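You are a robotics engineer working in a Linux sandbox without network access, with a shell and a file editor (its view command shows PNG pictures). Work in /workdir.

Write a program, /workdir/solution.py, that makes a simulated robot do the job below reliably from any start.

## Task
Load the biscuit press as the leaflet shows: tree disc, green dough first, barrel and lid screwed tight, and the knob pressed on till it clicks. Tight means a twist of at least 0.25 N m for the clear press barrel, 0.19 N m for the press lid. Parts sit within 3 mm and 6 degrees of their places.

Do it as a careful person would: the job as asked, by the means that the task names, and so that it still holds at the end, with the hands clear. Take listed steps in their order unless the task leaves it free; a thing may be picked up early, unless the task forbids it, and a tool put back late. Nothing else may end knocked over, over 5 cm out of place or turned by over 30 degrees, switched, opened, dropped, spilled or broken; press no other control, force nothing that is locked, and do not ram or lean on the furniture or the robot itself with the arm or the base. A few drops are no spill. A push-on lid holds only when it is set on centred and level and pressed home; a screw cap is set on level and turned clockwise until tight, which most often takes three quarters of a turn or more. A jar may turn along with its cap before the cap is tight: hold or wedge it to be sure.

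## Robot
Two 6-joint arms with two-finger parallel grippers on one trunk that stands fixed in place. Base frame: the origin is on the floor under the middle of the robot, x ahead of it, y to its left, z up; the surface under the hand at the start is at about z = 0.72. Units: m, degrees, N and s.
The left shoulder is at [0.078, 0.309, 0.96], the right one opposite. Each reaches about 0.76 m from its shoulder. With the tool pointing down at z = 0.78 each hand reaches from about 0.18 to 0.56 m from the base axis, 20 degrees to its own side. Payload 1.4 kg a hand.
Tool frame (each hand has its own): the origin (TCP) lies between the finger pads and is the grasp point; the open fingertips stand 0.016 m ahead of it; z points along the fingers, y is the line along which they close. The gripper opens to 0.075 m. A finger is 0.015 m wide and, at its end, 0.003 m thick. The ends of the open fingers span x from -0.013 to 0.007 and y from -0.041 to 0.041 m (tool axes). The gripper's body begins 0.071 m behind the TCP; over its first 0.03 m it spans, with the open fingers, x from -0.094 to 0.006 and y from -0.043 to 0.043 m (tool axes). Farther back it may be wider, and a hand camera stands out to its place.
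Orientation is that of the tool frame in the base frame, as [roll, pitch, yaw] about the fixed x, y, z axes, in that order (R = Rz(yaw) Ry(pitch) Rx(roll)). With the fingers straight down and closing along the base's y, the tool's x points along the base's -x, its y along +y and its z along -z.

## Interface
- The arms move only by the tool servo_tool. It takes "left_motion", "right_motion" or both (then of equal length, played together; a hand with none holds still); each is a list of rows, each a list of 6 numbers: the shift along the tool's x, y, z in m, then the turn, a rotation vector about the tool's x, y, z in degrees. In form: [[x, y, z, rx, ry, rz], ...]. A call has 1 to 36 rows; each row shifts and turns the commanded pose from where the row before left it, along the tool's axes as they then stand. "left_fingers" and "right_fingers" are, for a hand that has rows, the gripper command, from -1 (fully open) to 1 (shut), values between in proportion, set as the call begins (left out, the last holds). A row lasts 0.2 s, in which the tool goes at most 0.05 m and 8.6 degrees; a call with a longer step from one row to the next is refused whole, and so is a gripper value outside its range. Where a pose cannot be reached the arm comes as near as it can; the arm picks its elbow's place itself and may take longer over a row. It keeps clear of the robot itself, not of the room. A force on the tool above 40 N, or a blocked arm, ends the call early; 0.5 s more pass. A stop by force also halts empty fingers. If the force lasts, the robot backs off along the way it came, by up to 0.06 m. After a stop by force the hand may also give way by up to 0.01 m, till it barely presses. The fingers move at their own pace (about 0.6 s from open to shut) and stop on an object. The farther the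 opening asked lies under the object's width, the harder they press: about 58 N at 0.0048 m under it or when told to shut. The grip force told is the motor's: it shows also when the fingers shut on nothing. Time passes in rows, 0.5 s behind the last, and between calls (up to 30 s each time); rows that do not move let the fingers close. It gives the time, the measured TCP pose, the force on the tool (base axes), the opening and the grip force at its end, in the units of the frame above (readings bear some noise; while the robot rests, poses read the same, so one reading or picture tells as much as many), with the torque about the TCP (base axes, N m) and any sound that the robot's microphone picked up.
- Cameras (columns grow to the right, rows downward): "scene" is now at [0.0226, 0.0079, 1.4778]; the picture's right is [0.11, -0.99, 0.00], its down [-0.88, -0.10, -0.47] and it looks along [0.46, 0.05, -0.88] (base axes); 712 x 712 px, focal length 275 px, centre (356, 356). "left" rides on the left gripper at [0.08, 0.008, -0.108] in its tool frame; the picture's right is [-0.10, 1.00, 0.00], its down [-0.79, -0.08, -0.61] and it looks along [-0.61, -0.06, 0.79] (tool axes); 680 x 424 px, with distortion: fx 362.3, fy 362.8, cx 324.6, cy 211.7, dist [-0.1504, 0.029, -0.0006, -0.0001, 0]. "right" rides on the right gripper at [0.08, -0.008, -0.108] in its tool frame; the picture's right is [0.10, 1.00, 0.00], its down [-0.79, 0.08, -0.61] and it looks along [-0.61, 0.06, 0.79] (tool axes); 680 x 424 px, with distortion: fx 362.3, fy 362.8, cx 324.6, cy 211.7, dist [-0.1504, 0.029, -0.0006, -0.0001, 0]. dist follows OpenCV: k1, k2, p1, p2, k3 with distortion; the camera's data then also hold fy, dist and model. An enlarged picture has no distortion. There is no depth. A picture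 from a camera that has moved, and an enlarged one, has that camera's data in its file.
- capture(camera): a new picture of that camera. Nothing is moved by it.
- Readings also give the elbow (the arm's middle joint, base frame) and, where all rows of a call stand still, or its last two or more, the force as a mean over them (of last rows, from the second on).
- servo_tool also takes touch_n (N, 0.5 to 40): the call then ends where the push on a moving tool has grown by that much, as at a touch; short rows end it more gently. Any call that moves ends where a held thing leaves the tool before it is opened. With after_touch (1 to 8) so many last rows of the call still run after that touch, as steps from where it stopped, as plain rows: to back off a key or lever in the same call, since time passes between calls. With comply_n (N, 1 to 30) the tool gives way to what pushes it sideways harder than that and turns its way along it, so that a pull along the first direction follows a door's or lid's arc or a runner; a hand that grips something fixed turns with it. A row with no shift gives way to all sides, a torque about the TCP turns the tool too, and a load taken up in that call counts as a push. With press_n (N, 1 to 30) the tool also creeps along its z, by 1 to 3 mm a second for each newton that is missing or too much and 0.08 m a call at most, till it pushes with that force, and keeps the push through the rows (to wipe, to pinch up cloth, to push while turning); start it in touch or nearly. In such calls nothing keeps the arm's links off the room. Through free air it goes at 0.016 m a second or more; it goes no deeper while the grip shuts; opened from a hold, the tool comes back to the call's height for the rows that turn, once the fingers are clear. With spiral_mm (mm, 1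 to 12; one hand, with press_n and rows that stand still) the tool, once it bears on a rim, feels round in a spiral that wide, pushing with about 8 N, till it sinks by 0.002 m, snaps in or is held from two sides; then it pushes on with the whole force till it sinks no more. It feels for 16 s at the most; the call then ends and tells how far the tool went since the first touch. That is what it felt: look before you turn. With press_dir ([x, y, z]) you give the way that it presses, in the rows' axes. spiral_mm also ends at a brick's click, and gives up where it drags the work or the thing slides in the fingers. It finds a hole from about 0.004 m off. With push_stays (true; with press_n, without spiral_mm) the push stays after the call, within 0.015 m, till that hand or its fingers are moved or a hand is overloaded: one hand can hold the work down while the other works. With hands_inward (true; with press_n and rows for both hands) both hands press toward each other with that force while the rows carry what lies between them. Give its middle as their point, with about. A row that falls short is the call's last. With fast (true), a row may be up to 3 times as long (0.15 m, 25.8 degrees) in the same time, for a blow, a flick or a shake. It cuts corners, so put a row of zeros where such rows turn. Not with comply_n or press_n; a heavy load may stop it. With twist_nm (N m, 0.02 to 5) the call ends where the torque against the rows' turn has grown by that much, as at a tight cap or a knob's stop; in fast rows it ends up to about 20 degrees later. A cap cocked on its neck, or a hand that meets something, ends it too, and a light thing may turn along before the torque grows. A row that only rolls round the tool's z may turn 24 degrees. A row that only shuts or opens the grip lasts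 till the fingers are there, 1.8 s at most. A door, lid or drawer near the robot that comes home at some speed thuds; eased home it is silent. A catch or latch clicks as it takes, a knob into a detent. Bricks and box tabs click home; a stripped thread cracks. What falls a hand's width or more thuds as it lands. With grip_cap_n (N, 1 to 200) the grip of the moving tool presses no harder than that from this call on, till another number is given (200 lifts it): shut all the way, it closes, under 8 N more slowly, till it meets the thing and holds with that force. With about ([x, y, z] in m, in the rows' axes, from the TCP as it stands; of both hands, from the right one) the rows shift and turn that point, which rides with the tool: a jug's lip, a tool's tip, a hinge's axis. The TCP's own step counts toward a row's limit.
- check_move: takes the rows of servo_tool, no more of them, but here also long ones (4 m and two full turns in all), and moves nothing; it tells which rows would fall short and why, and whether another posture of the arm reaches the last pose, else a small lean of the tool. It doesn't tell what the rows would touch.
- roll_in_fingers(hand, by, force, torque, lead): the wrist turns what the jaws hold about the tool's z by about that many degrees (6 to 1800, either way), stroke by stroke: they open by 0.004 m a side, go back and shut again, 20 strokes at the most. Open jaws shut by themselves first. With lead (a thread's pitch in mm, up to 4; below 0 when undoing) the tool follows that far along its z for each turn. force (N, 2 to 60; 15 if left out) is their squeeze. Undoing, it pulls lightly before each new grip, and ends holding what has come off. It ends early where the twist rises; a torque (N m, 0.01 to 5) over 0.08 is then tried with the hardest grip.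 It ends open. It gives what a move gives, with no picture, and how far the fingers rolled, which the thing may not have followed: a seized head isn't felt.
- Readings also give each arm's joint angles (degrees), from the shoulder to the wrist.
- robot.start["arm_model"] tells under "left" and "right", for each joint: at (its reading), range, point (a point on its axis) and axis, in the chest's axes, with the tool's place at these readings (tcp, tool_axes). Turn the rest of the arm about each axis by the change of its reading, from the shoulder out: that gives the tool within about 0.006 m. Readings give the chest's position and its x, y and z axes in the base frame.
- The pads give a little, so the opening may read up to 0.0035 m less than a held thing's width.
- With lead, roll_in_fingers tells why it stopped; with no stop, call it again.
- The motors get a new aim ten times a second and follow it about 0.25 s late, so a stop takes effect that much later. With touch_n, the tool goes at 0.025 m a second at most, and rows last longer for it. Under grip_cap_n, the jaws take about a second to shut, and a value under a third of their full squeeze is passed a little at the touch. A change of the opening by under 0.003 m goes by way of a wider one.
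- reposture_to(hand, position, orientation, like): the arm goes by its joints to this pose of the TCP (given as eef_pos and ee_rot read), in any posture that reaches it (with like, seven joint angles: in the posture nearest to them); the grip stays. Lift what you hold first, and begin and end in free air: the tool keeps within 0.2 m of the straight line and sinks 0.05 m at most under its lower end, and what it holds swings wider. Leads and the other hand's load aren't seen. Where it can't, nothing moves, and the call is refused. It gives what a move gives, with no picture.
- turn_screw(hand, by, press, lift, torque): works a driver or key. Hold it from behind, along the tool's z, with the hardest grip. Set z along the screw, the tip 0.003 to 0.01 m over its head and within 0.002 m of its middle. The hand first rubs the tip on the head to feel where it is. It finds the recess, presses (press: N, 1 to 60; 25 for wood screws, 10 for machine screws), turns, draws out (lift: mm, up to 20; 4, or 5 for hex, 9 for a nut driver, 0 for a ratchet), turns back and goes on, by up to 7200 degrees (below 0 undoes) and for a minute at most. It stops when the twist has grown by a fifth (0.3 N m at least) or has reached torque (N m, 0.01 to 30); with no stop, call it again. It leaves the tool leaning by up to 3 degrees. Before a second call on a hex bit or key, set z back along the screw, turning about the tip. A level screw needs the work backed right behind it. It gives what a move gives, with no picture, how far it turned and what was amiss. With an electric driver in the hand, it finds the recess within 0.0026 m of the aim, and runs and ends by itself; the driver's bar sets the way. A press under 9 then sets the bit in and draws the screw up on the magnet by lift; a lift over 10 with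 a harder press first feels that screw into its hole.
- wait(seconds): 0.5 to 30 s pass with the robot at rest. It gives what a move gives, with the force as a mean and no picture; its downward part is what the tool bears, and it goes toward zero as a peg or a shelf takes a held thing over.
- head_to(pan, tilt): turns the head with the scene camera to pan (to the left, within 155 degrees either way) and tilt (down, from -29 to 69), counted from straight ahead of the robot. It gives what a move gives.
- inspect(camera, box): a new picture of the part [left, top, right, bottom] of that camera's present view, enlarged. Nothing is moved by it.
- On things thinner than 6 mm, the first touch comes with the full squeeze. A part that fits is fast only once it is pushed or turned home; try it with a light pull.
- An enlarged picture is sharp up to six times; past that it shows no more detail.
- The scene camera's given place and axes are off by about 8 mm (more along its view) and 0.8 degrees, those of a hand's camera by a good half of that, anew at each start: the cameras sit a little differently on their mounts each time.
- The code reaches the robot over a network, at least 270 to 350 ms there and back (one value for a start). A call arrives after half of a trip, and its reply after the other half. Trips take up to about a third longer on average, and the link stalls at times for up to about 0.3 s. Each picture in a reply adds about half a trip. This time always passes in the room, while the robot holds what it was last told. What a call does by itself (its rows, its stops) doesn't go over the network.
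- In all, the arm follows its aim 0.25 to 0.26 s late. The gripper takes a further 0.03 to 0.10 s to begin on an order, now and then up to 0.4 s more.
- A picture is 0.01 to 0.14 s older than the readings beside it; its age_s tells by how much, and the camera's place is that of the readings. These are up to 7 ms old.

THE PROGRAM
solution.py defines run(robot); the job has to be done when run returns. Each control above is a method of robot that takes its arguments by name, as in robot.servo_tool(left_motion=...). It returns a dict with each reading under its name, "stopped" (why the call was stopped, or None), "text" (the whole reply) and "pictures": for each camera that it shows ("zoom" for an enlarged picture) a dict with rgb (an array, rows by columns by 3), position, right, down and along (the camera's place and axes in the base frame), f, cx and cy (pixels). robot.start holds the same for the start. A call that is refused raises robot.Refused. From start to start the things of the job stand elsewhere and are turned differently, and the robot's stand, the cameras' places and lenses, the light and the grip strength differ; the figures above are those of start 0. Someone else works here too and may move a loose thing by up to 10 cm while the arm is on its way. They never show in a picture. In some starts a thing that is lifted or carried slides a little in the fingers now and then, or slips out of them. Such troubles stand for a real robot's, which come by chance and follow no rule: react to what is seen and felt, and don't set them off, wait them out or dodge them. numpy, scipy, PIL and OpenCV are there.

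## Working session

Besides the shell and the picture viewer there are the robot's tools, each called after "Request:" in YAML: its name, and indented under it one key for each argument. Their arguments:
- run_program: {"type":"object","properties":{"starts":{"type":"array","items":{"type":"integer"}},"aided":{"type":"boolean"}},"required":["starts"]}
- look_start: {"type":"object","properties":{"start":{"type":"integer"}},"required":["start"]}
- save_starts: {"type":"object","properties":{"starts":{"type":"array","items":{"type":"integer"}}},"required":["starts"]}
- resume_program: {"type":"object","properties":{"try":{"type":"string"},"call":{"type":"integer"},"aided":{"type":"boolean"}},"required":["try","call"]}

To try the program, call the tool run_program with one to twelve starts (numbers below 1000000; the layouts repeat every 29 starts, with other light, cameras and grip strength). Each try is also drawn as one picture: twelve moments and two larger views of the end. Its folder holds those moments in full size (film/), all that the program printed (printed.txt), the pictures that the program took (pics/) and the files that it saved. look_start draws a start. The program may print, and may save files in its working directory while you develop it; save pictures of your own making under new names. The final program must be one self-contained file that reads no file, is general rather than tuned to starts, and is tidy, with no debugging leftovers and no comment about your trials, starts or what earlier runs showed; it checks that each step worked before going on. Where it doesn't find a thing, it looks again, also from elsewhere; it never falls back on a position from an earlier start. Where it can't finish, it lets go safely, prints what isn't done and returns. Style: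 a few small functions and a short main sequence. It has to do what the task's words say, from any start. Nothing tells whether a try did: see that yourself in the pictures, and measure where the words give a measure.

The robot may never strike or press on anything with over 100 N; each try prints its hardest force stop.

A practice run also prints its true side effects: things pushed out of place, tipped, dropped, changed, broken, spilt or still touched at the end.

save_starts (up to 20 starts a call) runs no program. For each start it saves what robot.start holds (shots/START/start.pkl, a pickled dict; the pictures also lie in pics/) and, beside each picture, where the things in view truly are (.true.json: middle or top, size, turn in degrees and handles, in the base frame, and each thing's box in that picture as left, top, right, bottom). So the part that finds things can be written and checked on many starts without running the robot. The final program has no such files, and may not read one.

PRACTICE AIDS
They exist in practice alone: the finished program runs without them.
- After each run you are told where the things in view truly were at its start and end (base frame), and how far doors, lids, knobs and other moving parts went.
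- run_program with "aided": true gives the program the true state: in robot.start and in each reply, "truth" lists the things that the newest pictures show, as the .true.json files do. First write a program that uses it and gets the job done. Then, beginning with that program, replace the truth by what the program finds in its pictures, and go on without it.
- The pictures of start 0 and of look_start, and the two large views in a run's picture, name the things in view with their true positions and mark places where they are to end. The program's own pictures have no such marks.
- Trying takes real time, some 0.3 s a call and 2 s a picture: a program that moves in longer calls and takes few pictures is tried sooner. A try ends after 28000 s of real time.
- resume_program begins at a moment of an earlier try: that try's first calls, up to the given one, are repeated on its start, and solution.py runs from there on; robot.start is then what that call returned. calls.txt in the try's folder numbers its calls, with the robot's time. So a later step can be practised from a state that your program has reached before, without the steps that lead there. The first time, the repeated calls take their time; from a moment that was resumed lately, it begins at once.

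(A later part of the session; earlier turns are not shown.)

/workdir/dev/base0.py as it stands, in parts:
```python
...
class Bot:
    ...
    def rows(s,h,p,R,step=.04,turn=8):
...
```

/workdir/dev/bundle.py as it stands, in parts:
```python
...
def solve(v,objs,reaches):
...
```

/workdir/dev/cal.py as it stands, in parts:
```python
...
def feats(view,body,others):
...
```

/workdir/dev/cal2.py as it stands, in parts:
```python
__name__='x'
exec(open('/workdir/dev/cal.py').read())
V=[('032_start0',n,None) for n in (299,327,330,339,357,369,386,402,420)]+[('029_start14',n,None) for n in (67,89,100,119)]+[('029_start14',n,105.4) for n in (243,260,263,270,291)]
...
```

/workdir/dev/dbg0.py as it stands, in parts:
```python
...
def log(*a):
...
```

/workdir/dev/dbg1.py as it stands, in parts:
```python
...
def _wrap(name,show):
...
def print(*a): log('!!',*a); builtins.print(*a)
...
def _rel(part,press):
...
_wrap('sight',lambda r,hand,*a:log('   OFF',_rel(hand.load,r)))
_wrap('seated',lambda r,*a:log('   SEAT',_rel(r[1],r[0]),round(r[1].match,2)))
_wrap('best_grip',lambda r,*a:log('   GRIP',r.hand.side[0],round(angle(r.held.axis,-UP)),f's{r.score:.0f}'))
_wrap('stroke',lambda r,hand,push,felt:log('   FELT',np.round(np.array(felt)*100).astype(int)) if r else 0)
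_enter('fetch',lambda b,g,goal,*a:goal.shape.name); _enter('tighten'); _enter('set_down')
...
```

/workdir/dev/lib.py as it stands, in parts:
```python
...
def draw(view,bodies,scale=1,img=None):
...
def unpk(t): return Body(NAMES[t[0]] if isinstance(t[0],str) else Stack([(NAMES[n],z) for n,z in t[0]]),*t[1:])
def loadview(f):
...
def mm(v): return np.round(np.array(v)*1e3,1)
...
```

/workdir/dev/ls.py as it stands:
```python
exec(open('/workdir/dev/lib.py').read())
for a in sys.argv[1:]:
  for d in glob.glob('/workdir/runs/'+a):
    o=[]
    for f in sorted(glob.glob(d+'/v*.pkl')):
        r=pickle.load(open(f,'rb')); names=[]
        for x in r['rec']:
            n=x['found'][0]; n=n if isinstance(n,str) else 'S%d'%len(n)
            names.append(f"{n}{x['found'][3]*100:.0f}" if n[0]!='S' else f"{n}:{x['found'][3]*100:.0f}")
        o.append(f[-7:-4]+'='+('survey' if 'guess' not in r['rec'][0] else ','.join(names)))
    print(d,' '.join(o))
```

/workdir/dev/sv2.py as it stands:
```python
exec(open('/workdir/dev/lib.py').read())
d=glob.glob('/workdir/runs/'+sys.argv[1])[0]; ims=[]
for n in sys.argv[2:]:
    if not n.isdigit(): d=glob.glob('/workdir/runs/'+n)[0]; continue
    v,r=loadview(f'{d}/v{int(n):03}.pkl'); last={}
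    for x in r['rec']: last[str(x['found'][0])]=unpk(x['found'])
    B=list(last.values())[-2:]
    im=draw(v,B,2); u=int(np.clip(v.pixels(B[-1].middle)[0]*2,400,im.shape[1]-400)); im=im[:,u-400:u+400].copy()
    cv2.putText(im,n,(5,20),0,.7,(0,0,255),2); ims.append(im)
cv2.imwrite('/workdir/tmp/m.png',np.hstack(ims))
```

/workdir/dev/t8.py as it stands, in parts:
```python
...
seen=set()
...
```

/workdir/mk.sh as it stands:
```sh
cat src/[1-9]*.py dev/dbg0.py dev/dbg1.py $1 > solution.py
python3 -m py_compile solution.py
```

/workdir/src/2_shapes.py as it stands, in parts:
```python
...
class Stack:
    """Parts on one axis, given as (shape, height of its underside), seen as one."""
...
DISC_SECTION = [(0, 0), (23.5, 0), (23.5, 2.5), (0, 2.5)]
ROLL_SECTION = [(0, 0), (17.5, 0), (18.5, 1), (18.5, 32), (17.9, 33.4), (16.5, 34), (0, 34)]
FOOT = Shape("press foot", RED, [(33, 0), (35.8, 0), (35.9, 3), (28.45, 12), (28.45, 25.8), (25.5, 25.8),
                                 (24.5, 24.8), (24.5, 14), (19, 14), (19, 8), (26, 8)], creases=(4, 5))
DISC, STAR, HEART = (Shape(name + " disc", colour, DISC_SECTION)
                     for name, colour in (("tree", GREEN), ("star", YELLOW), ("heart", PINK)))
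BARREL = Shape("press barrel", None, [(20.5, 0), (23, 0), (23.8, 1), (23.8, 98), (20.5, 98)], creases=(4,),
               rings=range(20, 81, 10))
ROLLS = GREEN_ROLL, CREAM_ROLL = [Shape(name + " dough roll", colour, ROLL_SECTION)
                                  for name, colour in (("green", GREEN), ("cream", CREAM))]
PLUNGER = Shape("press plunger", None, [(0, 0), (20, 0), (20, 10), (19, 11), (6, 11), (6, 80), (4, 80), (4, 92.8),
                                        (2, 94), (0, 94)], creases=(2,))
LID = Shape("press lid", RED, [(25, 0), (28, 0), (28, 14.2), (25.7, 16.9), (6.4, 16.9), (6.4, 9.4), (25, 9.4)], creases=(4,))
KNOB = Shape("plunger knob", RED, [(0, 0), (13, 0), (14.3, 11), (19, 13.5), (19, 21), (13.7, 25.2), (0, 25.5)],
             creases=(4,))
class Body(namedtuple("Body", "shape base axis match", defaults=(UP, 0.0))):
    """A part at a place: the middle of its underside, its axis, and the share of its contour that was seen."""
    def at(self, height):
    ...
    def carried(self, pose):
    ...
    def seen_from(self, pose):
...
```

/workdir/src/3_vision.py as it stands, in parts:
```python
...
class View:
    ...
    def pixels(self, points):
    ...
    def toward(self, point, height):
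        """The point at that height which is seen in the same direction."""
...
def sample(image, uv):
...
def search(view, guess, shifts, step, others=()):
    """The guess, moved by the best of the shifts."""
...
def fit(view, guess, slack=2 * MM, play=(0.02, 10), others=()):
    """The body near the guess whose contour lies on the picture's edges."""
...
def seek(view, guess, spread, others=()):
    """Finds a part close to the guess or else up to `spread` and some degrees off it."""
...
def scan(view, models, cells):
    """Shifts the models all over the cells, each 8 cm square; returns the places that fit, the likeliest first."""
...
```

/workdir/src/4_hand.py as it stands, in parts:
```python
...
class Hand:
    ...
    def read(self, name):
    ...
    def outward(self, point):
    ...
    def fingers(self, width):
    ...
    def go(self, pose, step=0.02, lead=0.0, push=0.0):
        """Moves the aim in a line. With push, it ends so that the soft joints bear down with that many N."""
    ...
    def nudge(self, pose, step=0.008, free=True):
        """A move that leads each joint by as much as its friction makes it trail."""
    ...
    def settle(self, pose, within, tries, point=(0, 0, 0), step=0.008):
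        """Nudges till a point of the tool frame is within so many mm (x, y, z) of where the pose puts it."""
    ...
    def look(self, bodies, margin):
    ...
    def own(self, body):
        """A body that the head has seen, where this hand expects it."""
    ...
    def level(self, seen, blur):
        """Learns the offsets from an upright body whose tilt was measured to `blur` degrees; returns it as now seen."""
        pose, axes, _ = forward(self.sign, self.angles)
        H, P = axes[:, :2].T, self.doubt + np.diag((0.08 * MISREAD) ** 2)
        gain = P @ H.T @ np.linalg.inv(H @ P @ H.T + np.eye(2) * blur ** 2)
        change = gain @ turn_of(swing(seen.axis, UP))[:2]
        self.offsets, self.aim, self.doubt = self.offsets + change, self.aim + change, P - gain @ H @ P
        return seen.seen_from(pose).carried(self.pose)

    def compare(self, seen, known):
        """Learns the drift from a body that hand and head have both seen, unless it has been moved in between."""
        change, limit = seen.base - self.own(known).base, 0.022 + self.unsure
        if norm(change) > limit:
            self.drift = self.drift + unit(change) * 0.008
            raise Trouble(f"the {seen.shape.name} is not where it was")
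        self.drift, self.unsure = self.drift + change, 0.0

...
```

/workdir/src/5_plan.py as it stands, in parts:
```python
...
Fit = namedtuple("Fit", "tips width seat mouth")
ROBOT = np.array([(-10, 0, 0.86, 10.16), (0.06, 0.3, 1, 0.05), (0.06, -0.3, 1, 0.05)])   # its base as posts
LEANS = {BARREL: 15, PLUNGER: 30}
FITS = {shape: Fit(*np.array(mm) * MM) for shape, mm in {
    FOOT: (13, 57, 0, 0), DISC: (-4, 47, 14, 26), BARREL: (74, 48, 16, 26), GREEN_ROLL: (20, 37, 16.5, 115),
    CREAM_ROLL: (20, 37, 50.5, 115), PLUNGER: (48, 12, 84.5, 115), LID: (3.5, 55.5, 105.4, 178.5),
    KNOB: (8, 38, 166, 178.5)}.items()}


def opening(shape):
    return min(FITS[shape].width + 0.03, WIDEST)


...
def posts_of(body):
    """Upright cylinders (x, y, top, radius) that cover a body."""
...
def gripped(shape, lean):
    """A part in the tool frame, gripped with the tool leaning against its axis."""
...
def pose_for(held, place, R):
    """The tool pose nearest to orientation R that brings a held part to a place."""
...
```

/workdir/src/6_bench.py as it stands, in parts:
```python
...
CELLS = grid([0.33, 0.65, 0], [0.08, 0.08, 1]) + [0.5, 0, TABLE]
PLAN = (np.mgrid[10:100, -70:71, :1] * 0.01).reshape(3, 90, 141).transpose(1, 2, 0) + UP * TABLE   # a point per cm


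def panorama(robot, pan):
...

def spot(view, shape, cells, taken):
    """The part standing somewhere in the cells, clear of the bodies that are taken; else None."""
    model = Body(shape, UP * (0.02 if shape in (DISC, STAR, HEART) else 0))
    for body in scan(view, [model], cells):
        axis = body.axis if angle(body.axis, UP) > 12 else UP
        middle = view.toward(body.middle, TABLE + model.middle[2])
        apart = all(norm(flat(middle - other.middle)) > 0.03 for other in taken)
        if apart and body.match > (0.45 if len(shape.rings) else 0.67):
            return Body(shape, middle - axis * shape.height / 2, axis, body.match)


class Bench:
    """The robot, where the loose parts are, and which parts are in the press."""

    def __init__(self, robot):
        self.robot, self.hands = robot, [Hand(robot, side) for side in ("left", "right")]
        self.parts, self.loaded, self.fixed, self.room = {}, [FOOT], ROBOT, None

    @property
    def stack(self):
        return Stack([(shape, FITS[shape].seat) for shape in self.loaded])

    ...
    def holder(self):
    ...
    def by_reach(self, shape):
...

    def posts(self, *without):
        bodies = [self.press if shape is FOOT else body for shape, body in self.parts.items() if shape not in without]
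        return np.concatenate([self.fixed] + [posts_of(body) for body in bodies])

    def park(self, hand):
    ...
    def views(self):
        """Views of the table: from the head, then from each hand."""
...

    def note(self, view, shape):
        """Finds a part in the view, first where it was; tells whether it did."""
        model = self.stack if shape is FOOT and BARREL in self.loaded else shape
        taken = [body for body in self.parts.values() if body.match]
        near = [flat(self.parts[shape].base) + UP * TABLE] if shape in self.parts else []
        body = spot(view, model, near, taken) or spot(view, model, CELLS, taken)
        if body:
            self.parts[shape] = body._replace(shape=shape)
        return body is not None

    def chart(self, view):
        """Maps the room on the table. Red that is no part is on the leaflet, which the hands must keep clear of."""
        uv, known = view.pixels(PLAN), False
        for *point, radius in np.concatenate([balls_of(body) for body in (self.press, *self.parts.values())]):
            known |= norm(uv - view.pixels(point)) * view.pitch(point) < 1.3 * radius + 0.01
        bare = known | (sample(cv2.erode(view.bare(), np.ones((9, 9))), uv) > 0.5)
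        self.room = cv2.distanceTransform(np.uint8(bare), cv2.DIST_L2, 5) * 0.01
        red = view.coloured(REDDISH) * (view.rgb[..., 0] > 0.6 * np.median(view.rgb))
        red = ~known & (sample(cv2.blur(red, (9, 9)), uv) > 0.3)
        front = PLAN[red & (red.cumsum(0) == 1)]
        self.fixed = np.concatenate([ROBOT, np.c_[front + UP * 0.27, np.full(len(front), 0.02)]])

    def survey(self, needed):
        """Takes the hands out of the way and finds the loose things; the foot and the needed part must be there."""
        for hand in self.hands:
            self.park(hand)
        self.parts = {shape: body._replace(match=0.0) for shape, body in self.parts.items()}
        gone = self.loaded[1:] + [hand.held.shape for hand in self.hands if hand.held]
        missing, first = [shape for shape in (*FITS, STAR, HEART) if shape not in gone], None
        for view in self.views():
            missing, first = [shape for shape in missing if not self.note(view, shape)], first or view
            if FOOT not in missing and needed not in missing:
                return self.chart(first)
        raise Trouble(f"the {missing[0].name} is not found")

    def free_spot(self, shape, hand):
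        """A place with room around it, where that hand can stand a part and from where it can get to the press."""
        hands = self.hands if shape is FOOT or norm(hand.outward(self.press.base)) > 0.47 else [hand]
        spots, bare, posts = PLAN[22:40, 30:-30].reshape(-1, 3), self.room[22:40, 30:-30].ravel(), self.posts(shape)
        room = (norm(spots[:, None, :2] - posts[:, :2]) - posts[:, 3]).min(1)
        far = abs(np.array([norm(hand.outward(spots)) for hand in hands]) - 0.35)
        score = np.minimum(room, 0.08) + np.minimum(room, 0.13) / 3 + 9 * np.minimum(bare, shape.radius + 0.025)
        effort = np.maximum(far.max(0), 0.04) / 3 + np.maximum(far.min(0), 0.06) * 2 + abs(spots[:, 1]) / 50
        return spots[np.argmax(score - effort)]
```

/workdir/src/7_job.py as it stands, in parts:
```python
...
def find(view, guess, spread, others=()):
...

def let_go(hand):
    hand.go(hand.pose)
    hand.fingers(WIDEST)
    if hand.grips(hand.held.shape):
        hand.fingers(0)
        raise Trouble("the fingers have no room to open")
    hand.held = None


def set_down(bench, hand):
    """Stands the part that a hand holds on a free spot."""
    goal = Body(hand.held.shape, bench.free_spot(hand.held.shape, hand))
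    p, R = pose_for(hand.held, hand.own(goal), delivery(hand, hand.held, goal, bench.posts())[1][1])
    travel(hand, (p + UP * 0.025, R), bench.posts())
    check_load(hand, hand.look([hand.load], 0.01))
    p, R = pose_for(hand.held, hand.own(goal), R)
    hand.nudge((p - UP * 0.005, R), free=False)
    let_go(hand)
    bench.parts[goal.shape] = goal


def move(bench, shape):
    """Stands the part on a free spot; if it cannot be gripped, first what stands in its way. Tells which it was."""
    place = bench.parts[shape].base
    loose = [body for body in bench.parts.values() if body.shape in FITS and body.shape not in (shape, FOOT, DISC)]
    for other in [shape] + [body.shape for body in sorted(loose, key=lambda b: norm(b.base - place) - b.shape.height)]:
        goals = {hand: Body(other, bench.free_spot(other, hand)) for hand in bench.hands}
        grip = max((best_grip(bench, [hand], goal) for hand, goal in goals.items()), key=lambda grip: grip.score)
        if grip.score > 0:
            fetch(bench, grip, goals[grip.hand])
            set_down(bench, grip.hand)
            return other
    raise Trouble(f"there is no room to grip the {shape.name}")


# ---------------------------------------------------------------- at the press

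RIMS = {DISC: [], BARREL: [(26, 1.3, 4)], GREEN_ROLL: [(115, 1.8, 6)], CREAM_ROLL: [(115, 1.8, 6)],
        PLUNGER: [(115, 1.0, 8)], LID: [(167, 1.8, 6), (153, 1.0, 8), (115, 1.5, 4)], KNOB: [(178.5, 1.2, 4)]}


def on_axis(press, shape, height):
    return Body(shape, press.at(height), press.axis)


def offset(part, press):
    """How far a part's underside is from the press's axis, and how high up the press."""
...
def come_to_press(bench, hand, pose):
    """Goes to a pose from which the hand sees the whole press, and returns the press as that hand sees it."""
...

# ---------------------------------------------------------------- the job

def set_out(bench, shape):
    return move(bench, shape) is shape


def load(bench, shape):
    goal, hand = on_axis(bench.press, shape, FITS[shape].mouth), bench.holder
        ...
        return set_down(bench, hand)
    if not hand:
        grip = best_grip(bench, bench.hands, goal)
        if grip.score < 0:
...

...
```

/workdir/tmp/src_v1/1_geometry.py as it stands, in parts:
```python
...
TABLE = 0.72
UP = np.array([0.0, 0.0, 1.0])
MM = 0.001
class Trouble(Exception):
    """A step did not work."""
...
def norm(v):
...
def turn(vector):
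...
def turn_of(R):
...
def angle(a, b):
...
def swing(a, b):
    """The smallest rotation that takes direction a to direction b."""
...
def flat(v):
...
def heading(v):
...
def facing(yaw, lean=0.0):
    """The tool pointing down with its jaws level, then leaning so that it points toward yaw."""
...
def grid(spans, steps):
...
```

```bash
cd /workdir; cat > dev/tw.py <<'E'
import re,sys,glob
d=glob.glob('/workdir/runs/'+sys.argv[1])[0]; a,b=int(sys.argv[2]),int(sys.argv[3]); Y={}
for l in open(d+'/log.txt'):
    m=re.match(r'#(\d+) ',l)
    if not m: continue
    for n,y in re.findall(r'\|(\w+) \[[^]]*\] y(\S+)',l): Y[n]=float(y) if y!='None' else 0
    t=re.search(r'F\[(.*?)\] T\[(.*?)\] w(\S+)',l)
    if a<=int(m[1])<=b and t: print(f"{m[1]}: Fz{t[1].split()[-1]} Tz{t[2].split()[-1]} w{float(t[3]):.0f} foot{Y.get('foot',0):.0f} b-f{(Y.get('barrel',0)-Y.get('foot',0))%360:.0f} l-b{(Y.get('lid',0)-Y.get('barrel',0))%360:.0f}",end=' | ')
E
python3 dev/tw.py 032_start0 235 299; echo; echo;  python3 dev/tw.py 029_start14 207 243
```

```text
235: Fz1 Tz0.0 w75 foot161 b-f135 l-b64 | 236: Fz0 Tz0.01 w47 foot161 b-f135 l-b64 | 238: Fz27 Tz-0.03 w46 foot161 b-f135 l-b64 | 240: Fz27 Tz0.11 w46 foot161 b-f107 l-b92 | 242: Fz27 Tz0.06 w46 foot161 b-f77 l-b122 | 244: Fz28 Tz0.06 w46 foot160 b-f48 l-b152 | 246: Fz29 Tz0.12 w46 foot160 b-f18 l-b182 | 248: Fz26 Tz0.03 w46 foot160 b-f348 l-b212 | 250: Fz27 Tz-0.01 w46 foot159 b-f319 l-b242 | 252: Fz-1 Tz0.05 w46 foot158 b-f319 l-b243 | 253: Fz-1 Tz0.03 w46 foot158 b-f319 l-b243 | 254: Fz0 Tz0.01 w75 foot158 b-f319 l-b243 | 256: Fz-1 Tz-0.03 w75 foot158 b-f319 l-b243 | 258: Fz-1 Tz0.02 w75 foot158 b-f319 l-b243 | 260: Fz0 Tz0.0 w75 foot158 b-f319 l-b243 | 261: Fz0 Tz-0.02 w46 foot158 b-f319 l-b243 | 263: Fz27 Tz-0.01 w46 foot158 b-f319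 l-b243 | 265: Fz29 Tz0.51 w46 foot149 b-f304 l-b267 | 267: Fz27 Tz0.29 w46 foot123 b-f304 l-b293 | 269: Fz27 Tz0.21 w46 foot94 b-f303 l-b323 | 271: Fz29 Tz0.17 w46 foot64 b-f304 l-b352 | 273: Fz29 Tz0.13 w46 foot35 b-f303 l-b22 | 275: Fz28 Tz0.22 w46 foot6 b-f303 l-b51 | 277: Fz1 Tz0.09 w46 foot2 b-f304 l-b54 | 278: Fz0 Tz-0.03 w46 foot2 b-f303 l-b55 | 279: Fz0 Tz0.0 w75 foot2 b-f303 l-b55 | 281: Fz0 Tz-0.06 w75 foot2 b-f303 l-b55 | 283: Fz0 Tz-0.01 w75 foot2 b-f303 l-b55 | 286: Fz0 Tz-0.03 w75 foot2 b-f303 l-b55 | 287: Fz0 Tz0.01 w75 foot2 b-f303 l-b55 | 288: Fz1 Tz0.01 w46 foot2 b-f303 l-b55 | 290: Fz28 Tz0.01 w46 foot2 b-f303 l-b55 | 292: Fz27 Tz0.46 w46 foot-24 b-f303 l-b81 | 294: Fz28 Tz0.46 w46 foot-53 b-f303 l-b110 | 296: Fz1 Tz0.06 w46 foot-56 b-f303 l-b113 | 297: Fz2 Tz0.04 w46 foot-56 b-f303 l-b113 | 298: Fz0 Tz-0.03 w75 foot-56 b-f303 l-b113 | 

207: Fz0 Tz0.0 w55 foot96 b-f193 l-b135 | 209: Fz27 Tz-0.1 w55 foot96 b-f193 l-b135 | 211: Fz27 Tz0.09 w55 foot96 b-f193 l-b106 | 213: Fz28 Tz0.08 w55 foot96 b-f193 l-b76 | 215: Fz26 Tz0.05 w55 foot96 b-f193 l-b46 | 217: Fz26 Tz0.08 w55 foot96 b-f193 l-b16 | 219: Fz26 Tz0.05 w55 foot96 b-f193 l-b346 | 221: Fz26 Tz0.33 w55 foot95 b-f194 l-b317 | 223: Fz0 Tz0.03 w55 foot94 b-f193 l-b318 | 224: Fz0 Tz0.0 w55 foot94 b-f193 l-b318 | 225: Fz0 Tz0.02 w75 foot94 b-f193 l-b318 | 227: Fz0 Tz-0.02 w75 foot94 b-f193 l-b318 | 229: Fz-1 Tz-0.02 w75 foot94 b-f193 l-b318 | 231: Fz-1 Tz-0.01 w75 foot94 b-f193 l-b318 | 232: Fz0 Tz0.0 w55 foot94 b-f193 l-b318 | 234: Fz26 Tz-0.08 w55 foot94 b-f193 l-b318 | 236: Fz27 Tz0.51 w55 foot74 b-f192 l-b313 | 238: Fz27 Tz0.64 w55 foot45 b-f192 l-b313 | 240: Fz0 Tz0.03 w55 foot42 b-f191 l-b313 | 241: Fz0 Tz-0.01 w55 foot42 b-f191 l-b313 | 242: Fz0 Tz0.03 w75 foot42 b-f191 l-b313 | 
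```

```bash
cd /workdir; sed -i 's/BARREL: (74, 48, 16, 26)/BARREL: (74, 48, 15.8, 26)/; s/105.4, 178.5/105.2, 178.5/' src/5_plan.py; python3 dev/ls.py '02[4-8]_start*' 2>/dev/null | tr ' ' '\n' | grep -E "runs|S5|S7" | tr '\n' ' '; python3 dev/sv2.py 029_start14 95 032_start0 402
```

```text
/workdir/runs/028_start14 /workdir/runs/027_start14 /workdir/runs/024_start14 /workdir/runs/027_start11 /workdir/runs/028_start11 /workdir/runs/025_start14 /workdir/runs/025_start11 /workdir/runs/026_start11 
```

View /workdir/tmp/m.png

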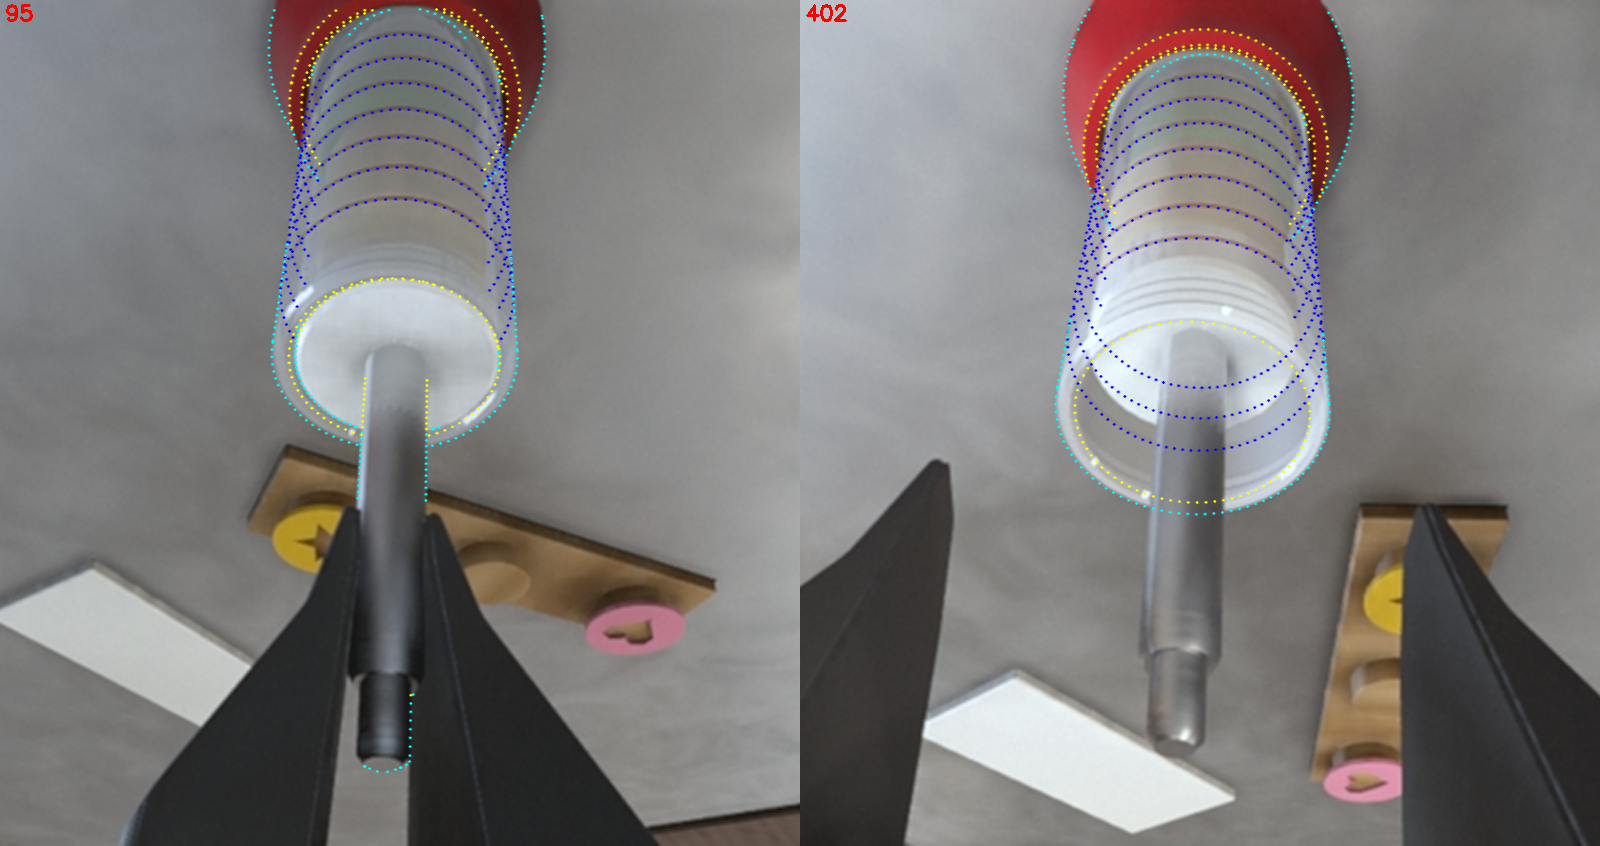

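```bash
cd /workdir; cat > dev/cal5.py <<'E'
__name__='x'
exec(open('/workdir/dev/cal.py').read())
name=sys.argv[1]; rows=[]
for f in sorted(glob.glob('/workdir/runs/029*/v*.pkl')+glob.glob('/workdir/runs/032*/v*.pkl')+glob.glob('/workdir/runs/02[5-8]*/v*.pkl')):
    r=pickle.load(open(f,'rb')); X=[x for x in r.get('rec',[]) if x['found'][0]==name and 'guess' in x and x['found'][3]>.6]
    if not X: continue
    v,r=loadview(f); o=[unpk(t) for t in X[-1]['others']]; b=fit(v,unpk(X[-1]['found']),others=o); ids,off,clear,J,G=feats(v,b,o); ok=clear>4
    rows.append((np.array([i.rstrip('f') for i in ids[ok]]),off[ok],J[ok],G[ok]))
names=sorted({i for r in rows for i in r[0]}); N=len(names)*2+6*len(rows); A=[];y=[];I=[]
for k,(ids,off,J,G) in enumerate(rows):
    a=np.zeros((len(ids),N)); a[:,2*len(names)+6*k:][:,:6]=J
    for j,i in enumerate(ids): c=names.index(i); a[j,2*c:2*c+2]=G[j]
    A.append(a);y.append(off);I+=list(ids)
A=np.vstack(A);y=np.concatenate(y);I=np.array(I); pr=np.r_[np.full(2*len(names),.3),np.full(6*len(rows),1e-4)]
for a in sys.argv[2:]: pr[2*names.index(a[:-1])+(a[-1]=='z')]=1e4
x=np.zeros(N)
for s in np.geomspace(.5,.12,12):
    w=1/(1+((y-A@x)/s)**2)**2; H=(A.T*w)@A+np.diag(pr); x=np.linalg.solve(H,(A.T*w)@y)
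sd=np.sqrt(np.diag(np.linalg.inv(H)))*.15; print(len(rows),'views')
for c,n in enumerate(names):
    if (I==n).sum()>25: print(n,(I==n).sum(),x[2*c:2*c+2].round(2),sd[2*c:2*c+2].round(2),np.median(abs(y-A@x)[I==n]).round(3),np.median(abs(y)[I==n]).round(3))
print('mean shift',x[2*len(names):].reshape(-1,6).mean(0).round(2))
E
for n in plunger green knob tree; do python3 dev/cal5.py $n; done
```

```text
14 views
plunger1 600 [ 0.02 -0.06] [0.06 0.18] 0.026 0.028
plunger2 1364 [0.06 0.05] [0.05 0.16] 0.027 0.03
plunger3 26 [0.07 0.06] [0.2  0.21] 0.021 0.023
plunger5 78 [-0.16 -0.35] [0.05 0.14] 0.142 0.3
plunger7 130 [-0.41  0.07] [0.06 0.15] 0.153 0.263
plunger8 32 [0.11 0.06] [0.22 0.17] 0.046 0.049
plungerside1 188 [0.07 0.  ] [0.05 0.27] 0.043 0.053
plungerside4 1183 [ 0.02 -0.  ] [0.02 0.27] 0.072 0.071
plungerside6 256 [-0.07  0.  ] [0.02 0.27] 0.062 0.074
plungerside7 39 [0.07 0.11] [0.24 0.18] 0.018 0.028
mean shift [ 0.26  0.22 -0.35 -0.13  0.16 -0.  ]
67 views
dough1 2233 [-0.08  0.07] [0.07 0.14] 0.029 0.028
dough2 1156 [-0.05  0.14] [0.07 0.13] 0.047 0.069
dough3 144 [ 0.2  -0.18] [0.07 0.14] 0.052 0.078
dough4 745 [-0.04 -0.09] [0.08 0.12] 0.064 0.068
dough5 2309 [ 0.09 -0.04] [0.08 0.12] 0.038 0.04
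doughside1 118 [-0.06  0.06] [0.21 0.21] 0.031 0.028
doughside2 1608 [ 0.3 -0. ] [0.07 0.27] 0.035 0.281
doughside3 52 [0.1  0.04] [0.14 0.25] 0.032 0.066
doughside4 136 [-0.   -0.01] [0.26 0.16] 0.034 0.039
mean shift [ 0.09  0.02 -0.12 -0.01 -0.05 -0.  ]
10 views
knob1 350 [-0.03  0.08] [0.08 0.17] 0.019 0.021
knob3 484 [-0.02  0.04] [0.11 0.13] 0.028 0.038
knob4 719 [ 0.02 -0.1 ] [0.11 0.13] 0.024 0.033
knob5 208 [ 0.25 -0.1 ] [0.14 0.15] 0.017 0.03
knobside1 64 [-0.03  0.  ] [0.09 0.27] 0.034 0.055
knobside3 48 [-0.07 -0.  ] [0.11 0.27] 0.022 0.021
knobside4 64 [0.06 0.07] [0.23 0.2 ] 0.013 0.07
mean shift [-0.18 -0.2   0.18 -0.28  0.23 -0.  ]
37 views
disc1 1997 [-0.01  0.22] [0.15 0.2 ] 0.034 0.033
disc2 2597 [-0.02 -0.21] [0.15 0.2 ] 0.026 0.027
discside1 59 [ 0.09 -0.  ] [0.15 0.27] 0.027 0.15
mean shift [-0.16  0.24  0.34 -0.27 -0.2   0.  ]
```

```bash
cd /workdir; python3 - <<'E'
f='src/2_shapes.py'; s=open(f).read()
s=s.replace("[(0, 0), (17.5, 0), (18.5, 1), (18.5, 32), (17.9, 33.4), (16.5, 34), (0, 34)]","[(0, 0), (17.3, 0), (18.4, 1.1), (18.75, 17), (18.5, 31.8), (17.8, 33.1), (16.5, 33.8), (0, 33.8)]")
s=s.replace('''[(0, 0), (20, 0), (20, 10), (19, 11), (6, 11), (6, 80), (4, 80), (4, 92.8),
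                                        (2, 94), (0, 94)]''','''[(0, 0), (19.9, 0), (19.9, 10), (19, 11), (6, 11), (6, 79.2), (3.9, 80),
                                        (3.8, 92), (2, 93.6), (0, 93.6)]''')
open(f,'w').write(s)
E
python3 dev/cal4.py 029_start14 31 64 95 100 032_start0 336 366 397 402
cat > dev/t10.py <<'E'
exec(open('/workdir/dev/lib.py').read())
ims=[]
for a in sys.argv[1:]:
    if not a.isdigit(): d=glob.glob('/workdir/runs/'+a)[0]; continue
    v,r=loadview(f'{d}/v{int(a):03}.pkl'); S=unpk([x for x in r['rec'] if not isinstance(x['found'][0],str)][-1]['found'])
    S=fit(v,S._replace(shape=Stack([(s,FITS[s].seat) for s,z in S.shape.parts])),others=[unpk(t) for t in r['rec'][-1]['others'] if t[0]!='green' and t[0]!='cream'])
    o=''; B=[]
    for sh,z in ((GREEN_ROLL,16),(CREAM_ROLL,50)):
        p=fit(v,Body(sh,S.at(z*MM),S.axis),2*MM,(.004,3),[S._replace(shape=FOOT)]); b=p.seen_from((S.base,swing(UP,S.axis))); B.append(p)
        o+=f' {mm(b.base)} m{p.match:.2f}'
    cols=[]
    for z in (45,79,100):
        P=S.at(z*MM)+grid([.01,.01,0],[.001,.001,1]); c=np.median(sample(v.rgb,v.pixels(P)[None])[0],0); cols.append(f'({(c[1]-c[0])/c.mean()*100:.0f},{(c[1]-c[2])/c.mean()*100:.0f})')
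    print(a,f'el{90-angle(v.eye-S.middle,S.axis):.0f}',o,*cols); im=draw(v,B); u=int(np.clip(v.pixels(S.middle)[0],140,540)); ims.append(im[:,u-140:u+140])
cv2.imwrite('/workdir/tmp/m.png',np.hstack(ims))
E
python3 dev/t10.py 029_start14 23 34 67 032_start0 327 339 369
```

```text
31 green dough roll old [ -2.1   2.3 104.4] new [ -1.    0.1 102.7] toward cam 0.5 tilt 1.0 m 1.00 0.82
64 cream dough roll old [ -0.1   1.4 106.9] new [  1.1   3.9 105.2] toward cam -3.9 tilt 0.5 m 0.81 0.66
95 press plunger old [  0.1   1.  103.1] new [ -0.3   0.2 103.4] toward cam 0.0 tilt 0.4 m 0.89 0.63
100 press plunger old [ 0.8  0.7 85.1] new [ 0.6  0.5 84.5] toward cam -0.7 tilt 0.9 m 0.92 0.69
336 green dough roll old [ -1.9   1.5 106.5] new [ -1.3   0.5 104.5] toward cam 1.1 tilt 4.5 m 0.91 0.81
366 cream dough roll old [ -2.2   0.9 107.9] new [ -1.1  -0.5 105.4] toward cam 0.1 tilt 1.8 m 0.79 0.79
397 press plunger old [  0.5   0.5 102. ] new [ -0.   -0.3 102.8] toward cam 0.3 tilt 0.3 m 0.94 0.61
402 press plunger old [ 0.5 -0.6 84.5] new [ 1.1  0.7 83.4] toward cam -1.2 tilt 0.1 m 0.74 0.63
23 el41  [-0.  0. 16.] m0.00 [-2.1  3.  51.3] m0.40 (nan,nan) (-2,1) (-3,1)
34 el36  [ 2.2 -1.3 16.4] m0.93 [-0.3  3.8 51. ] m0.31 (7,14) (-2,1) (-11,2)
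67 el36  [-4.5 -7.  19.9] m0.34 [-1.3 -5.6 52.9] m0.40 (5,4) (-3,4) (-3,5)
327 el40  [-1.6  5.1 21.1] m0.42 [ 0.2  0.8 50.7] m0.52 (-5,2) (-2,1) (-2,1)
339 el52  [-1.   2.8 17.8] m0.38 [ 1.6 -2.6 46. ] m0.36 (12,21) (-1,1) (-0,-1)
369 el55  [-3.1  4.9 20.6] m0.32 [ 1.1 -2.9 49.4] m0.79 (-7,7) (-6,12) (-7,12)/workdir/dev/t10.py:13: RuntimeWarning: invalid value encountered in scalar divide
  P=S.at(z*MM)+grid([.01,.01,0],[.001,.001,1]); c=np.median(sample(v.rgb,v.pixels(P)[None])[0],0); cols.append(f'({(c[1]-c[0])/c.mean()*100:.0f},{(c[1]-c[2])/c.mean()*100:.0f})')
```

View /workdir/tmp/m.png

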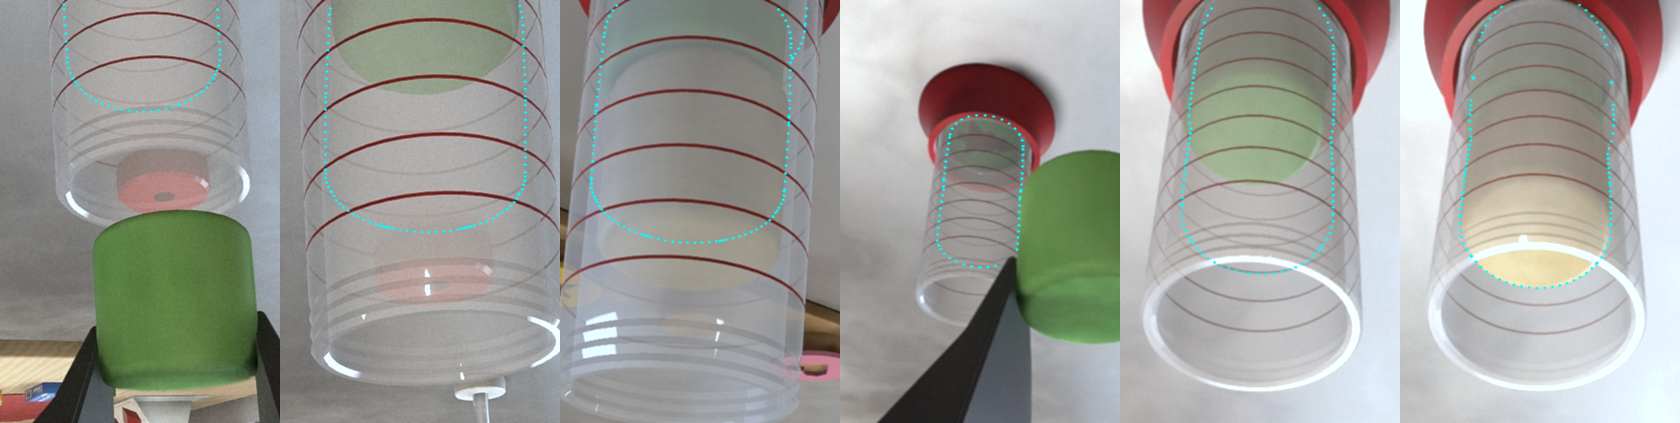

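```bash
cd /workdir; cp -r src tmp/src_v2; python3 - <<'E'
def sub(f,*pairs):
    s=open(f).read()
    for a,b in zip(pairs[::2],pairs[1::2]):
        assert s.count(a)==1,(f,a,s.count(a)); s=s.replace(a,b)
    open(f,'w').write(s)
open('dev/ed.py','w').write('''def sub(f,*pairs):
    s=open(f).read()
    for a,b in zip(pairs[::2],pairs[1::2]):
        assert s.count(a)==1,(f,a,s.count(a)); s=s.replace(a,b)
    open(f,'w').write(s)
def cut(f,a,b,new):
    s=open(f).read(); i=s.index(a); j=s.index(b,i) if b else len(s); open(f,'w').write(s[:i]+new+s[j:])
''')
exec(open('dev/ed.py').read())
cut('src/5_plan.py','FITS = {','\n\ndef opening','''FITS = {shape: Fit(*np.array(mm) * MM) for shape, mm in {
    FOOT: (13, 57, 0, 0), DISC: (-4, 47, 13.5, 25.8), BARREL: (74, 48, 15.7, 25.8), GREEN_ROLL: (20, 37, 16, 113.7),
    CREAM_ROLL: (20, 37, 50, 113.7), PLUNGER: (48, 12, 84, 113.7), LID: (3.5, 56, 105.2, 177.6),
    KNOB: (8, 38, 165.5, 177.6)}.items()}
''')
sub('src/4_hand.py','''        gain = P @ H.T @ np.linalg.inv(H @ P @ H.T + np.eye(2) * blur ** 2)
        change = gain @ turn_of(swing(seen.axis, UP))[:2]
        self.offsets, self.aim, self.doubt = self.offsets + change, self.aim + change, P - gain @ H @ P
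''','''        tilt, weight = turn_of(swing(seen.axis, UP))[:2], np.linalg.inv(H @ P @ H.T + np.eye(2) * blur ** 2)
        gain = P @ H.T @ weight * (seen.match > 0.55) / max(tilt @ weight @ tilt / 16, 1)
        self.offsets, self.aim, self.doubt = self.offsets + gain @ tilt, self.aim + gain @ tilt, P - gain @ H @ P
''','0.022 + self.unsure','0.028 + self.unsure')
cut('src/6_bench.py','def spot(','class Bench','''def resting(shape, axis=UP, floor=0.0):
    """The part with that axis, resting on a floor with its middle over the origin."""
    r, z = shape.section.T
    drop = ((shape.height / 2 - z) * axis[2] + r * norm(flat(axis))).max()
    return Body(shape, UP * (floor + drop) - axis * shape.height / 2, axis)


def stances(shape):
    """The ways in which a part may rest, in groups, the likeliest first."""
    if shape in (DISC, STAR, HEART):
        yield [resting(shape, floor=0.02)]
    yield [resting(shape)]
    for tilt in TILTS.get(shape, []):
        count = int(np.ceil(150 * shape.height * np.sin(np.radians(tilt)) + 6 * (tilt < 170)))
        yield [resting(shape, turn(UP * 360 * k / count) @ turn([0, tilt, 0]) @ UP) for k in range(count)]


def spot(view, models, cells, taken):
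    """The part resting like one of the models somewhere in the cells, clear of the bodies that are taken."""
    for body in scan(view, models, cells):
        axis = body.axis if angle(body.axis, UP) > 12 else UP
        middle = view.toward(body.middle, TABLE + models[0].middle[2])
        apart = all(norm(flat(middle - other.middle)) > 0.03 for other in taken)
        if apart and body.match > (0.45 if len(body.shape.rings) else 0.67):
            return body._replace(base=middle - axis * body.shape.height / 2, axis=axis)


''')
sub('src/6_bench.py','''# a point per cm
''','''# a point per cm
TILTS = {BARREL: [90], GREEN_ROLL: [22, 90], CREAM_ROLL: [22, 90], PLUNGER: [100], LID: [180], KNOB: [75, 180]}
''','{}, [FOOT], ROBOT','{}, {FOOT: 0.0}, ROBOT','Stack([(shape, FITS[shape].seat) for shape in self.loaded])','Stack(list(self.loaded.items()))')
cut('src/6_bench.py','    def note(','    def chart','''    def note(self, view, shape, needed):
        """Finds a part in the view, first where it was; tells whether it did."""
        groups = list(stances(shape))
        if shape is FOOT:
            filled = Stack(list({needed: FITS[needed].seat + THREADS.get(needed, 0), **self.loaded}.items()))
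            groups = [[Body(model, np.zeros(3))] for model in (self.stack if BARREL in self.loaded else FOOT, filled)]
        tries = [(models, CELLS) for models in groups]
        if shape in self.parts:
            old = self.parts[shape]
            tries.insert(0, (groups[0] if old.axis[2] > 0.98 else [resting(shape, old.axis)], [flat(old.middle) + UP * TABLE]))
        taken = [body for body in self.parts.values() if body.match]
        body = next(filter(None, (spot(view, models, cells, taken) for models, cells in tries)), None)
        if body:
            self.parts[shape] = body._replace(shape=shape)
        return body is not None

''')
cut('src/6_bench.py','    def survey(','    def free_spot','''    def survey(self, needed):
        """Takes the hands out of the way and finds the loose things, looking on till the foot and the needed one are seen."""
        for hand in self.hands:
            self.park(hand)
        self.parts = {shape: body._replace(match=0.0) for shape, body in self.parts.items()}
        gone = list(self.loaded)[1:] + [hand.held.shape for hand in self.hands if hand.held]
        missing, first = [shape for shape in (*FITS, STAR, HEART) if shape not in gone], None
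        for view in self.views():
            missing, first = [shape for shape in missing if not self.note(view, shape, needed)], first or view
            if FOOT not in missing and needed not in missing:
                break
        if FOOT in missing:
            raise Trouble("the press foot is not found")
        if needed in missing:
            self.parts.pop(needed, None)
        self.chart(first)

''')
sub('src/6_bench.py','''for body in (self.press, *self.parts.values())]):''','''for body in self.bodies()]):''',
'''    def posts(self, *without):
        bodies = [self.press if shape is FOOT else body for shape, body in self.parts.items() if shape not in without]
        return np.concatenate([self.fixed] + [posts_of(body) for body in bodies])
''','''    def bodies(self, *without):
        return [self.press if shape is FOOT else body for shape, body in self.parts.items() if shape not in without]

    def posts(self, *without):
        return np.concatenate([self.fixed] + [posts_of(body) for body in self.bodies(*without)])
''')
sub('src/5_plan.py','LEANS = {','THREADS = {BARREL: 0.0045, LID: 0.0045}\nLEANS = {')
cut('src/7_job.py','RIMS = {','\n\ndef on_axis','''RIMS = {DISC: [], BARREL: [(25.8, 1.3, 4)], GREEN_ROLL: [(113.7, 1.6, 6)], CREAM_ROLL: [(113.7, 1.6, 6)],
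        PLUNGER: [(113.7, 0.9, 8)], LID: [(169, 1.6, 6), (155, 1.0, 8), (113.7, 1.0, 4)], KNOB: [(177.6, 1.1, 4)]}
TIGHT = 0.38
''')
cut('src/7_job.py','''    let_go(hand)
    bench.loaded.append''','# ---------------------------------------------------------------- the job','''    let_go(hand)
    return check_seat(bench, hand, press, shape)


def dough_in(view, roll):
    """The share of a roll's top that looks yellower than the table does through the empty barrel."""
    points = roll.at(roll.shape.height) + grid([0.011, 0.011, 0], [MM, MM, 1])
    red, green, blue = sample(view.rgb, view.pixels(points)[None])[0].T
    return np.mean((green > 1.08 * blue) & ((green > red) == (roll.shape is GREEN_ROLL)))


def check_seat(bench, hand, press, shape):
    """Measures how a part sits in the press, and books it in if it sits right; returns the press and the part."""
    press = press._replace(shape=Stack([part for part in bench.loaded.items() if part[0] is not shape]))
    low, high = FITS[shape].seat, FITS[shape].seat + THREADS.get(shape, 0)
    view = hand.look([press, on_axis(press, shape, high)], 0.01)
    press = find(view, press, 0.02, [on_axis(press, shape, low)])
    part = on_axis(press, shape, (low + high) / 2)
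    part = part._replace(match=dough_in(view, part)) if shape in ROLLS else seek(view, part, 0.012, [press])
    aside, height = offset(part, press)
    if part.match < 0.4 or aside > 2.5 * MM or angle(part.axis, press.axis) > 5 or not low - 0.003 < height < high + 0.003:
        raise Trouble(f"the {shape.name} is not seen in its place")
    bench.loaded[shape] = height
    return press, part


def look_down(bench, hand, shape):
    """Goes straight above the place of a part and checks it from there; returns the press and the part."""
    R, above = facing(heading(hand.outward(bench.press.base)) + 90), max(FITS[shape].seat, FITS[shape].mouth - 0.07) + 0.07
    pose = pose_for(gripped(shape, 0), on_axis(hand.own(bench.press), shape, above), R)
    return check_seat(bench, hand, come_to_press(bench, hand, pose), shape)


def stroke(hand, push, twists):
    """Grips and turns up to half a turn clockwise, bearing down; notes the twists that show the thread tight."""
    hand.fingers(0)
    p, R = hand.pose
    for degrees in range(0, 181, 30):
        pose = p, turn(-degrees * UP) @ R
        hand.go(pose, 0.015, push=push)
        if degrees and hand.read("wrist_torque")[2] > TIGHT:
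            twists.append(hand.read("wrist_torque")[2])
            if len(twists) > 1:
                break
    hand.go(pose, 0.015)


def tighten(bench, shape):
    """Screws the part down from above, bearing on it so that the foot stands still till the thread is tight."""
    hand, held, twists = bench.by_reach(FOOT)[0], gripped(shape, 0), []
    (press, part), R = look_down(bench, hand, shape), hand.pose[1]
    for _ in range(8):
        hand.nudge(pose_for(held, on_axis(press, shape, bench.loaded[shape] + 0.002), R), 0.015)
        press, part = check_seat(bench, hand, press, shape)
        if len(twists) > 1 and bench.loaded[shape] < FITS[shape].seat + MM:
            return True
        hand.settle(pose_for(held, part._replace(axis=press.axis), R), (2, 2, 2), 5)
        start = hand.pose
        stroke(hand, 30 if shape is BARREL else 26, twists)
        press = press._replace(base=np.r_[press.seen_from(start).carried(hand.pose).base[:2], press.base[2]])
        hand.held = held
        let_go(hand)
        hand.go((start[0], turn(-90 * UP) @ R))
    raise Trouble(f"the {shape.name} does not get tight")


''')
sub('src/7_job.py','''    return move(bench, shape) is shape
''','''    if bench.holder:
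        moved = bench.holder.held.shape
        set_down(bench, bench.holder)
        return moved is shape
    return move(bench, shape) is shape
''','''    if not hand:
        grip = best''','''    if not hand and shape not in bench.parts:
        return look_down(bench, bench.by_reach(FOOT)[0], shape)
    if not hand:
        grip = best''')
sub('dev/dbg1.py',"""_wrap('seated',lambda r,*a:log('   SEAT',_rel(r[1],r[0]),round(r[1].match,2)))""","""_wrap('check_seat',lambda r,*a:log('   SEAT',_rel(r[1],r[0]),round(r[1].match,2)))
_wrap('dough_in',lambda r,*a:log('   DOUGH',round(r,2)))""",
"""log('   FELT',np.round(np.array(felt)*100).astype(int)) if r else 0""","""log('   FELT',np.round(np.array(felt)*100).astype(int)) if felt else 0""")
E
sh mk.sh; cat dev/t8.py dev/t9.py
```

```text
exec(open('/workdir/dev/t4.py').read().split("if __name__")[0])
def fetch(bench,grip,goal):
    global o; o+=f" | {goal.shape.name.replace('press ','').replace('plunger k','k')[:3]} {grip.hand.side[0]}{angle(grip.held.axis,-UP):.0f} s{grip.score:.0f}"+(f' ->{(goal.base[:2]*100).round().astype(int)}' if goal.base[2]<.73 else '')
    grip.hand.held=grip.held; del bench.parts[goal.shape]; grip.hand.unsure=0
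travel=check_load=Hand.nudge=Hand.look=Bench.park=lambda *a,**k:None
def tighten(*a): return True
def let_go(h): h.held=None
def put_in(b,h): b.loaded.append(h.held.shape); h.held=None; return True
_s=Bench.survey
def survey(b,n):
    if b.room is None:
        f=f'/workdir/tmp/sv_{os.path.basename(d)}.pkl'; b.views=lambda:[v]
        if os.path.exists(f): b.parts={NAMES[t[0]]:unpk(t) for t in pickle.load(open(f,'rb'))}; b.chart(v)
        else: _s(b,n); pickle.dump([([k for k in NAMES if NAMES[k] is s][0],*x[1:]) for s,x in b.parts.items()],open(f,'wb'))
Bench.survey=survey; FR.Refused=KeyboardInterrupt
seen=set()
for d in PANOS[int(sys.argv[1])::int(sys.argv[2])]:
    k=int(d.split('start')[1])%29; v,tr=pano(d)
    if 'pano' in str(os.listdir(d)): v.rgb[:,712:]*=np.median(v.rgb[:,708:712].mean(1)/v.rgb[:,712:716].mean(1),0)
    o=''; t0=time.time(); run(FR(k)); print(k,o,round(time.time()-t0,1))
exec(open('/workdir/dev/lib.py').read())
CELLS=grid([.33,.65,0],[.08,.08,1])+[.5,0,TABLE]
if __name__=='__main__':
  for d in PANOS[int(sys.argv[1])::int(sys.argv[2])]:
    v,tr=pano(d); o=d.split('start')[1]; t0=time.time(); E=[]
    if 'pano' in str(os.listdir(d)): v.rgb[:,712:]*=np.median(v.rgb[:,708:712].mean(1)/v.rgb[:,712:716].mean(1),0)
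    for n,s in NAMES.items():
        t=true_body(tr,s)
        f=scan(v,[Body(s,UP*(.02 if s.height<.004 else 0))],CELLS)
        if t is None: t=f[0]
        E.append(f[0].middle-t.middle)
        bad=[b for b in f if norm(flat(b.base-t.base))>.06]
        o+=f" |{n[:3]} {'!!' if norm(E[-1])>.04 else ''}{f[0].match*100:.0f}/{max([b.match for b in bad]+[0])*100:.0f}"+(f' t{angle(f[0].axis,UP):.0f}' if s in ROLLS else '')
    print(o,round(time.time()-t0),mm(np.mean(E,0)).round(),mm(np.std(E,0)).round())
```

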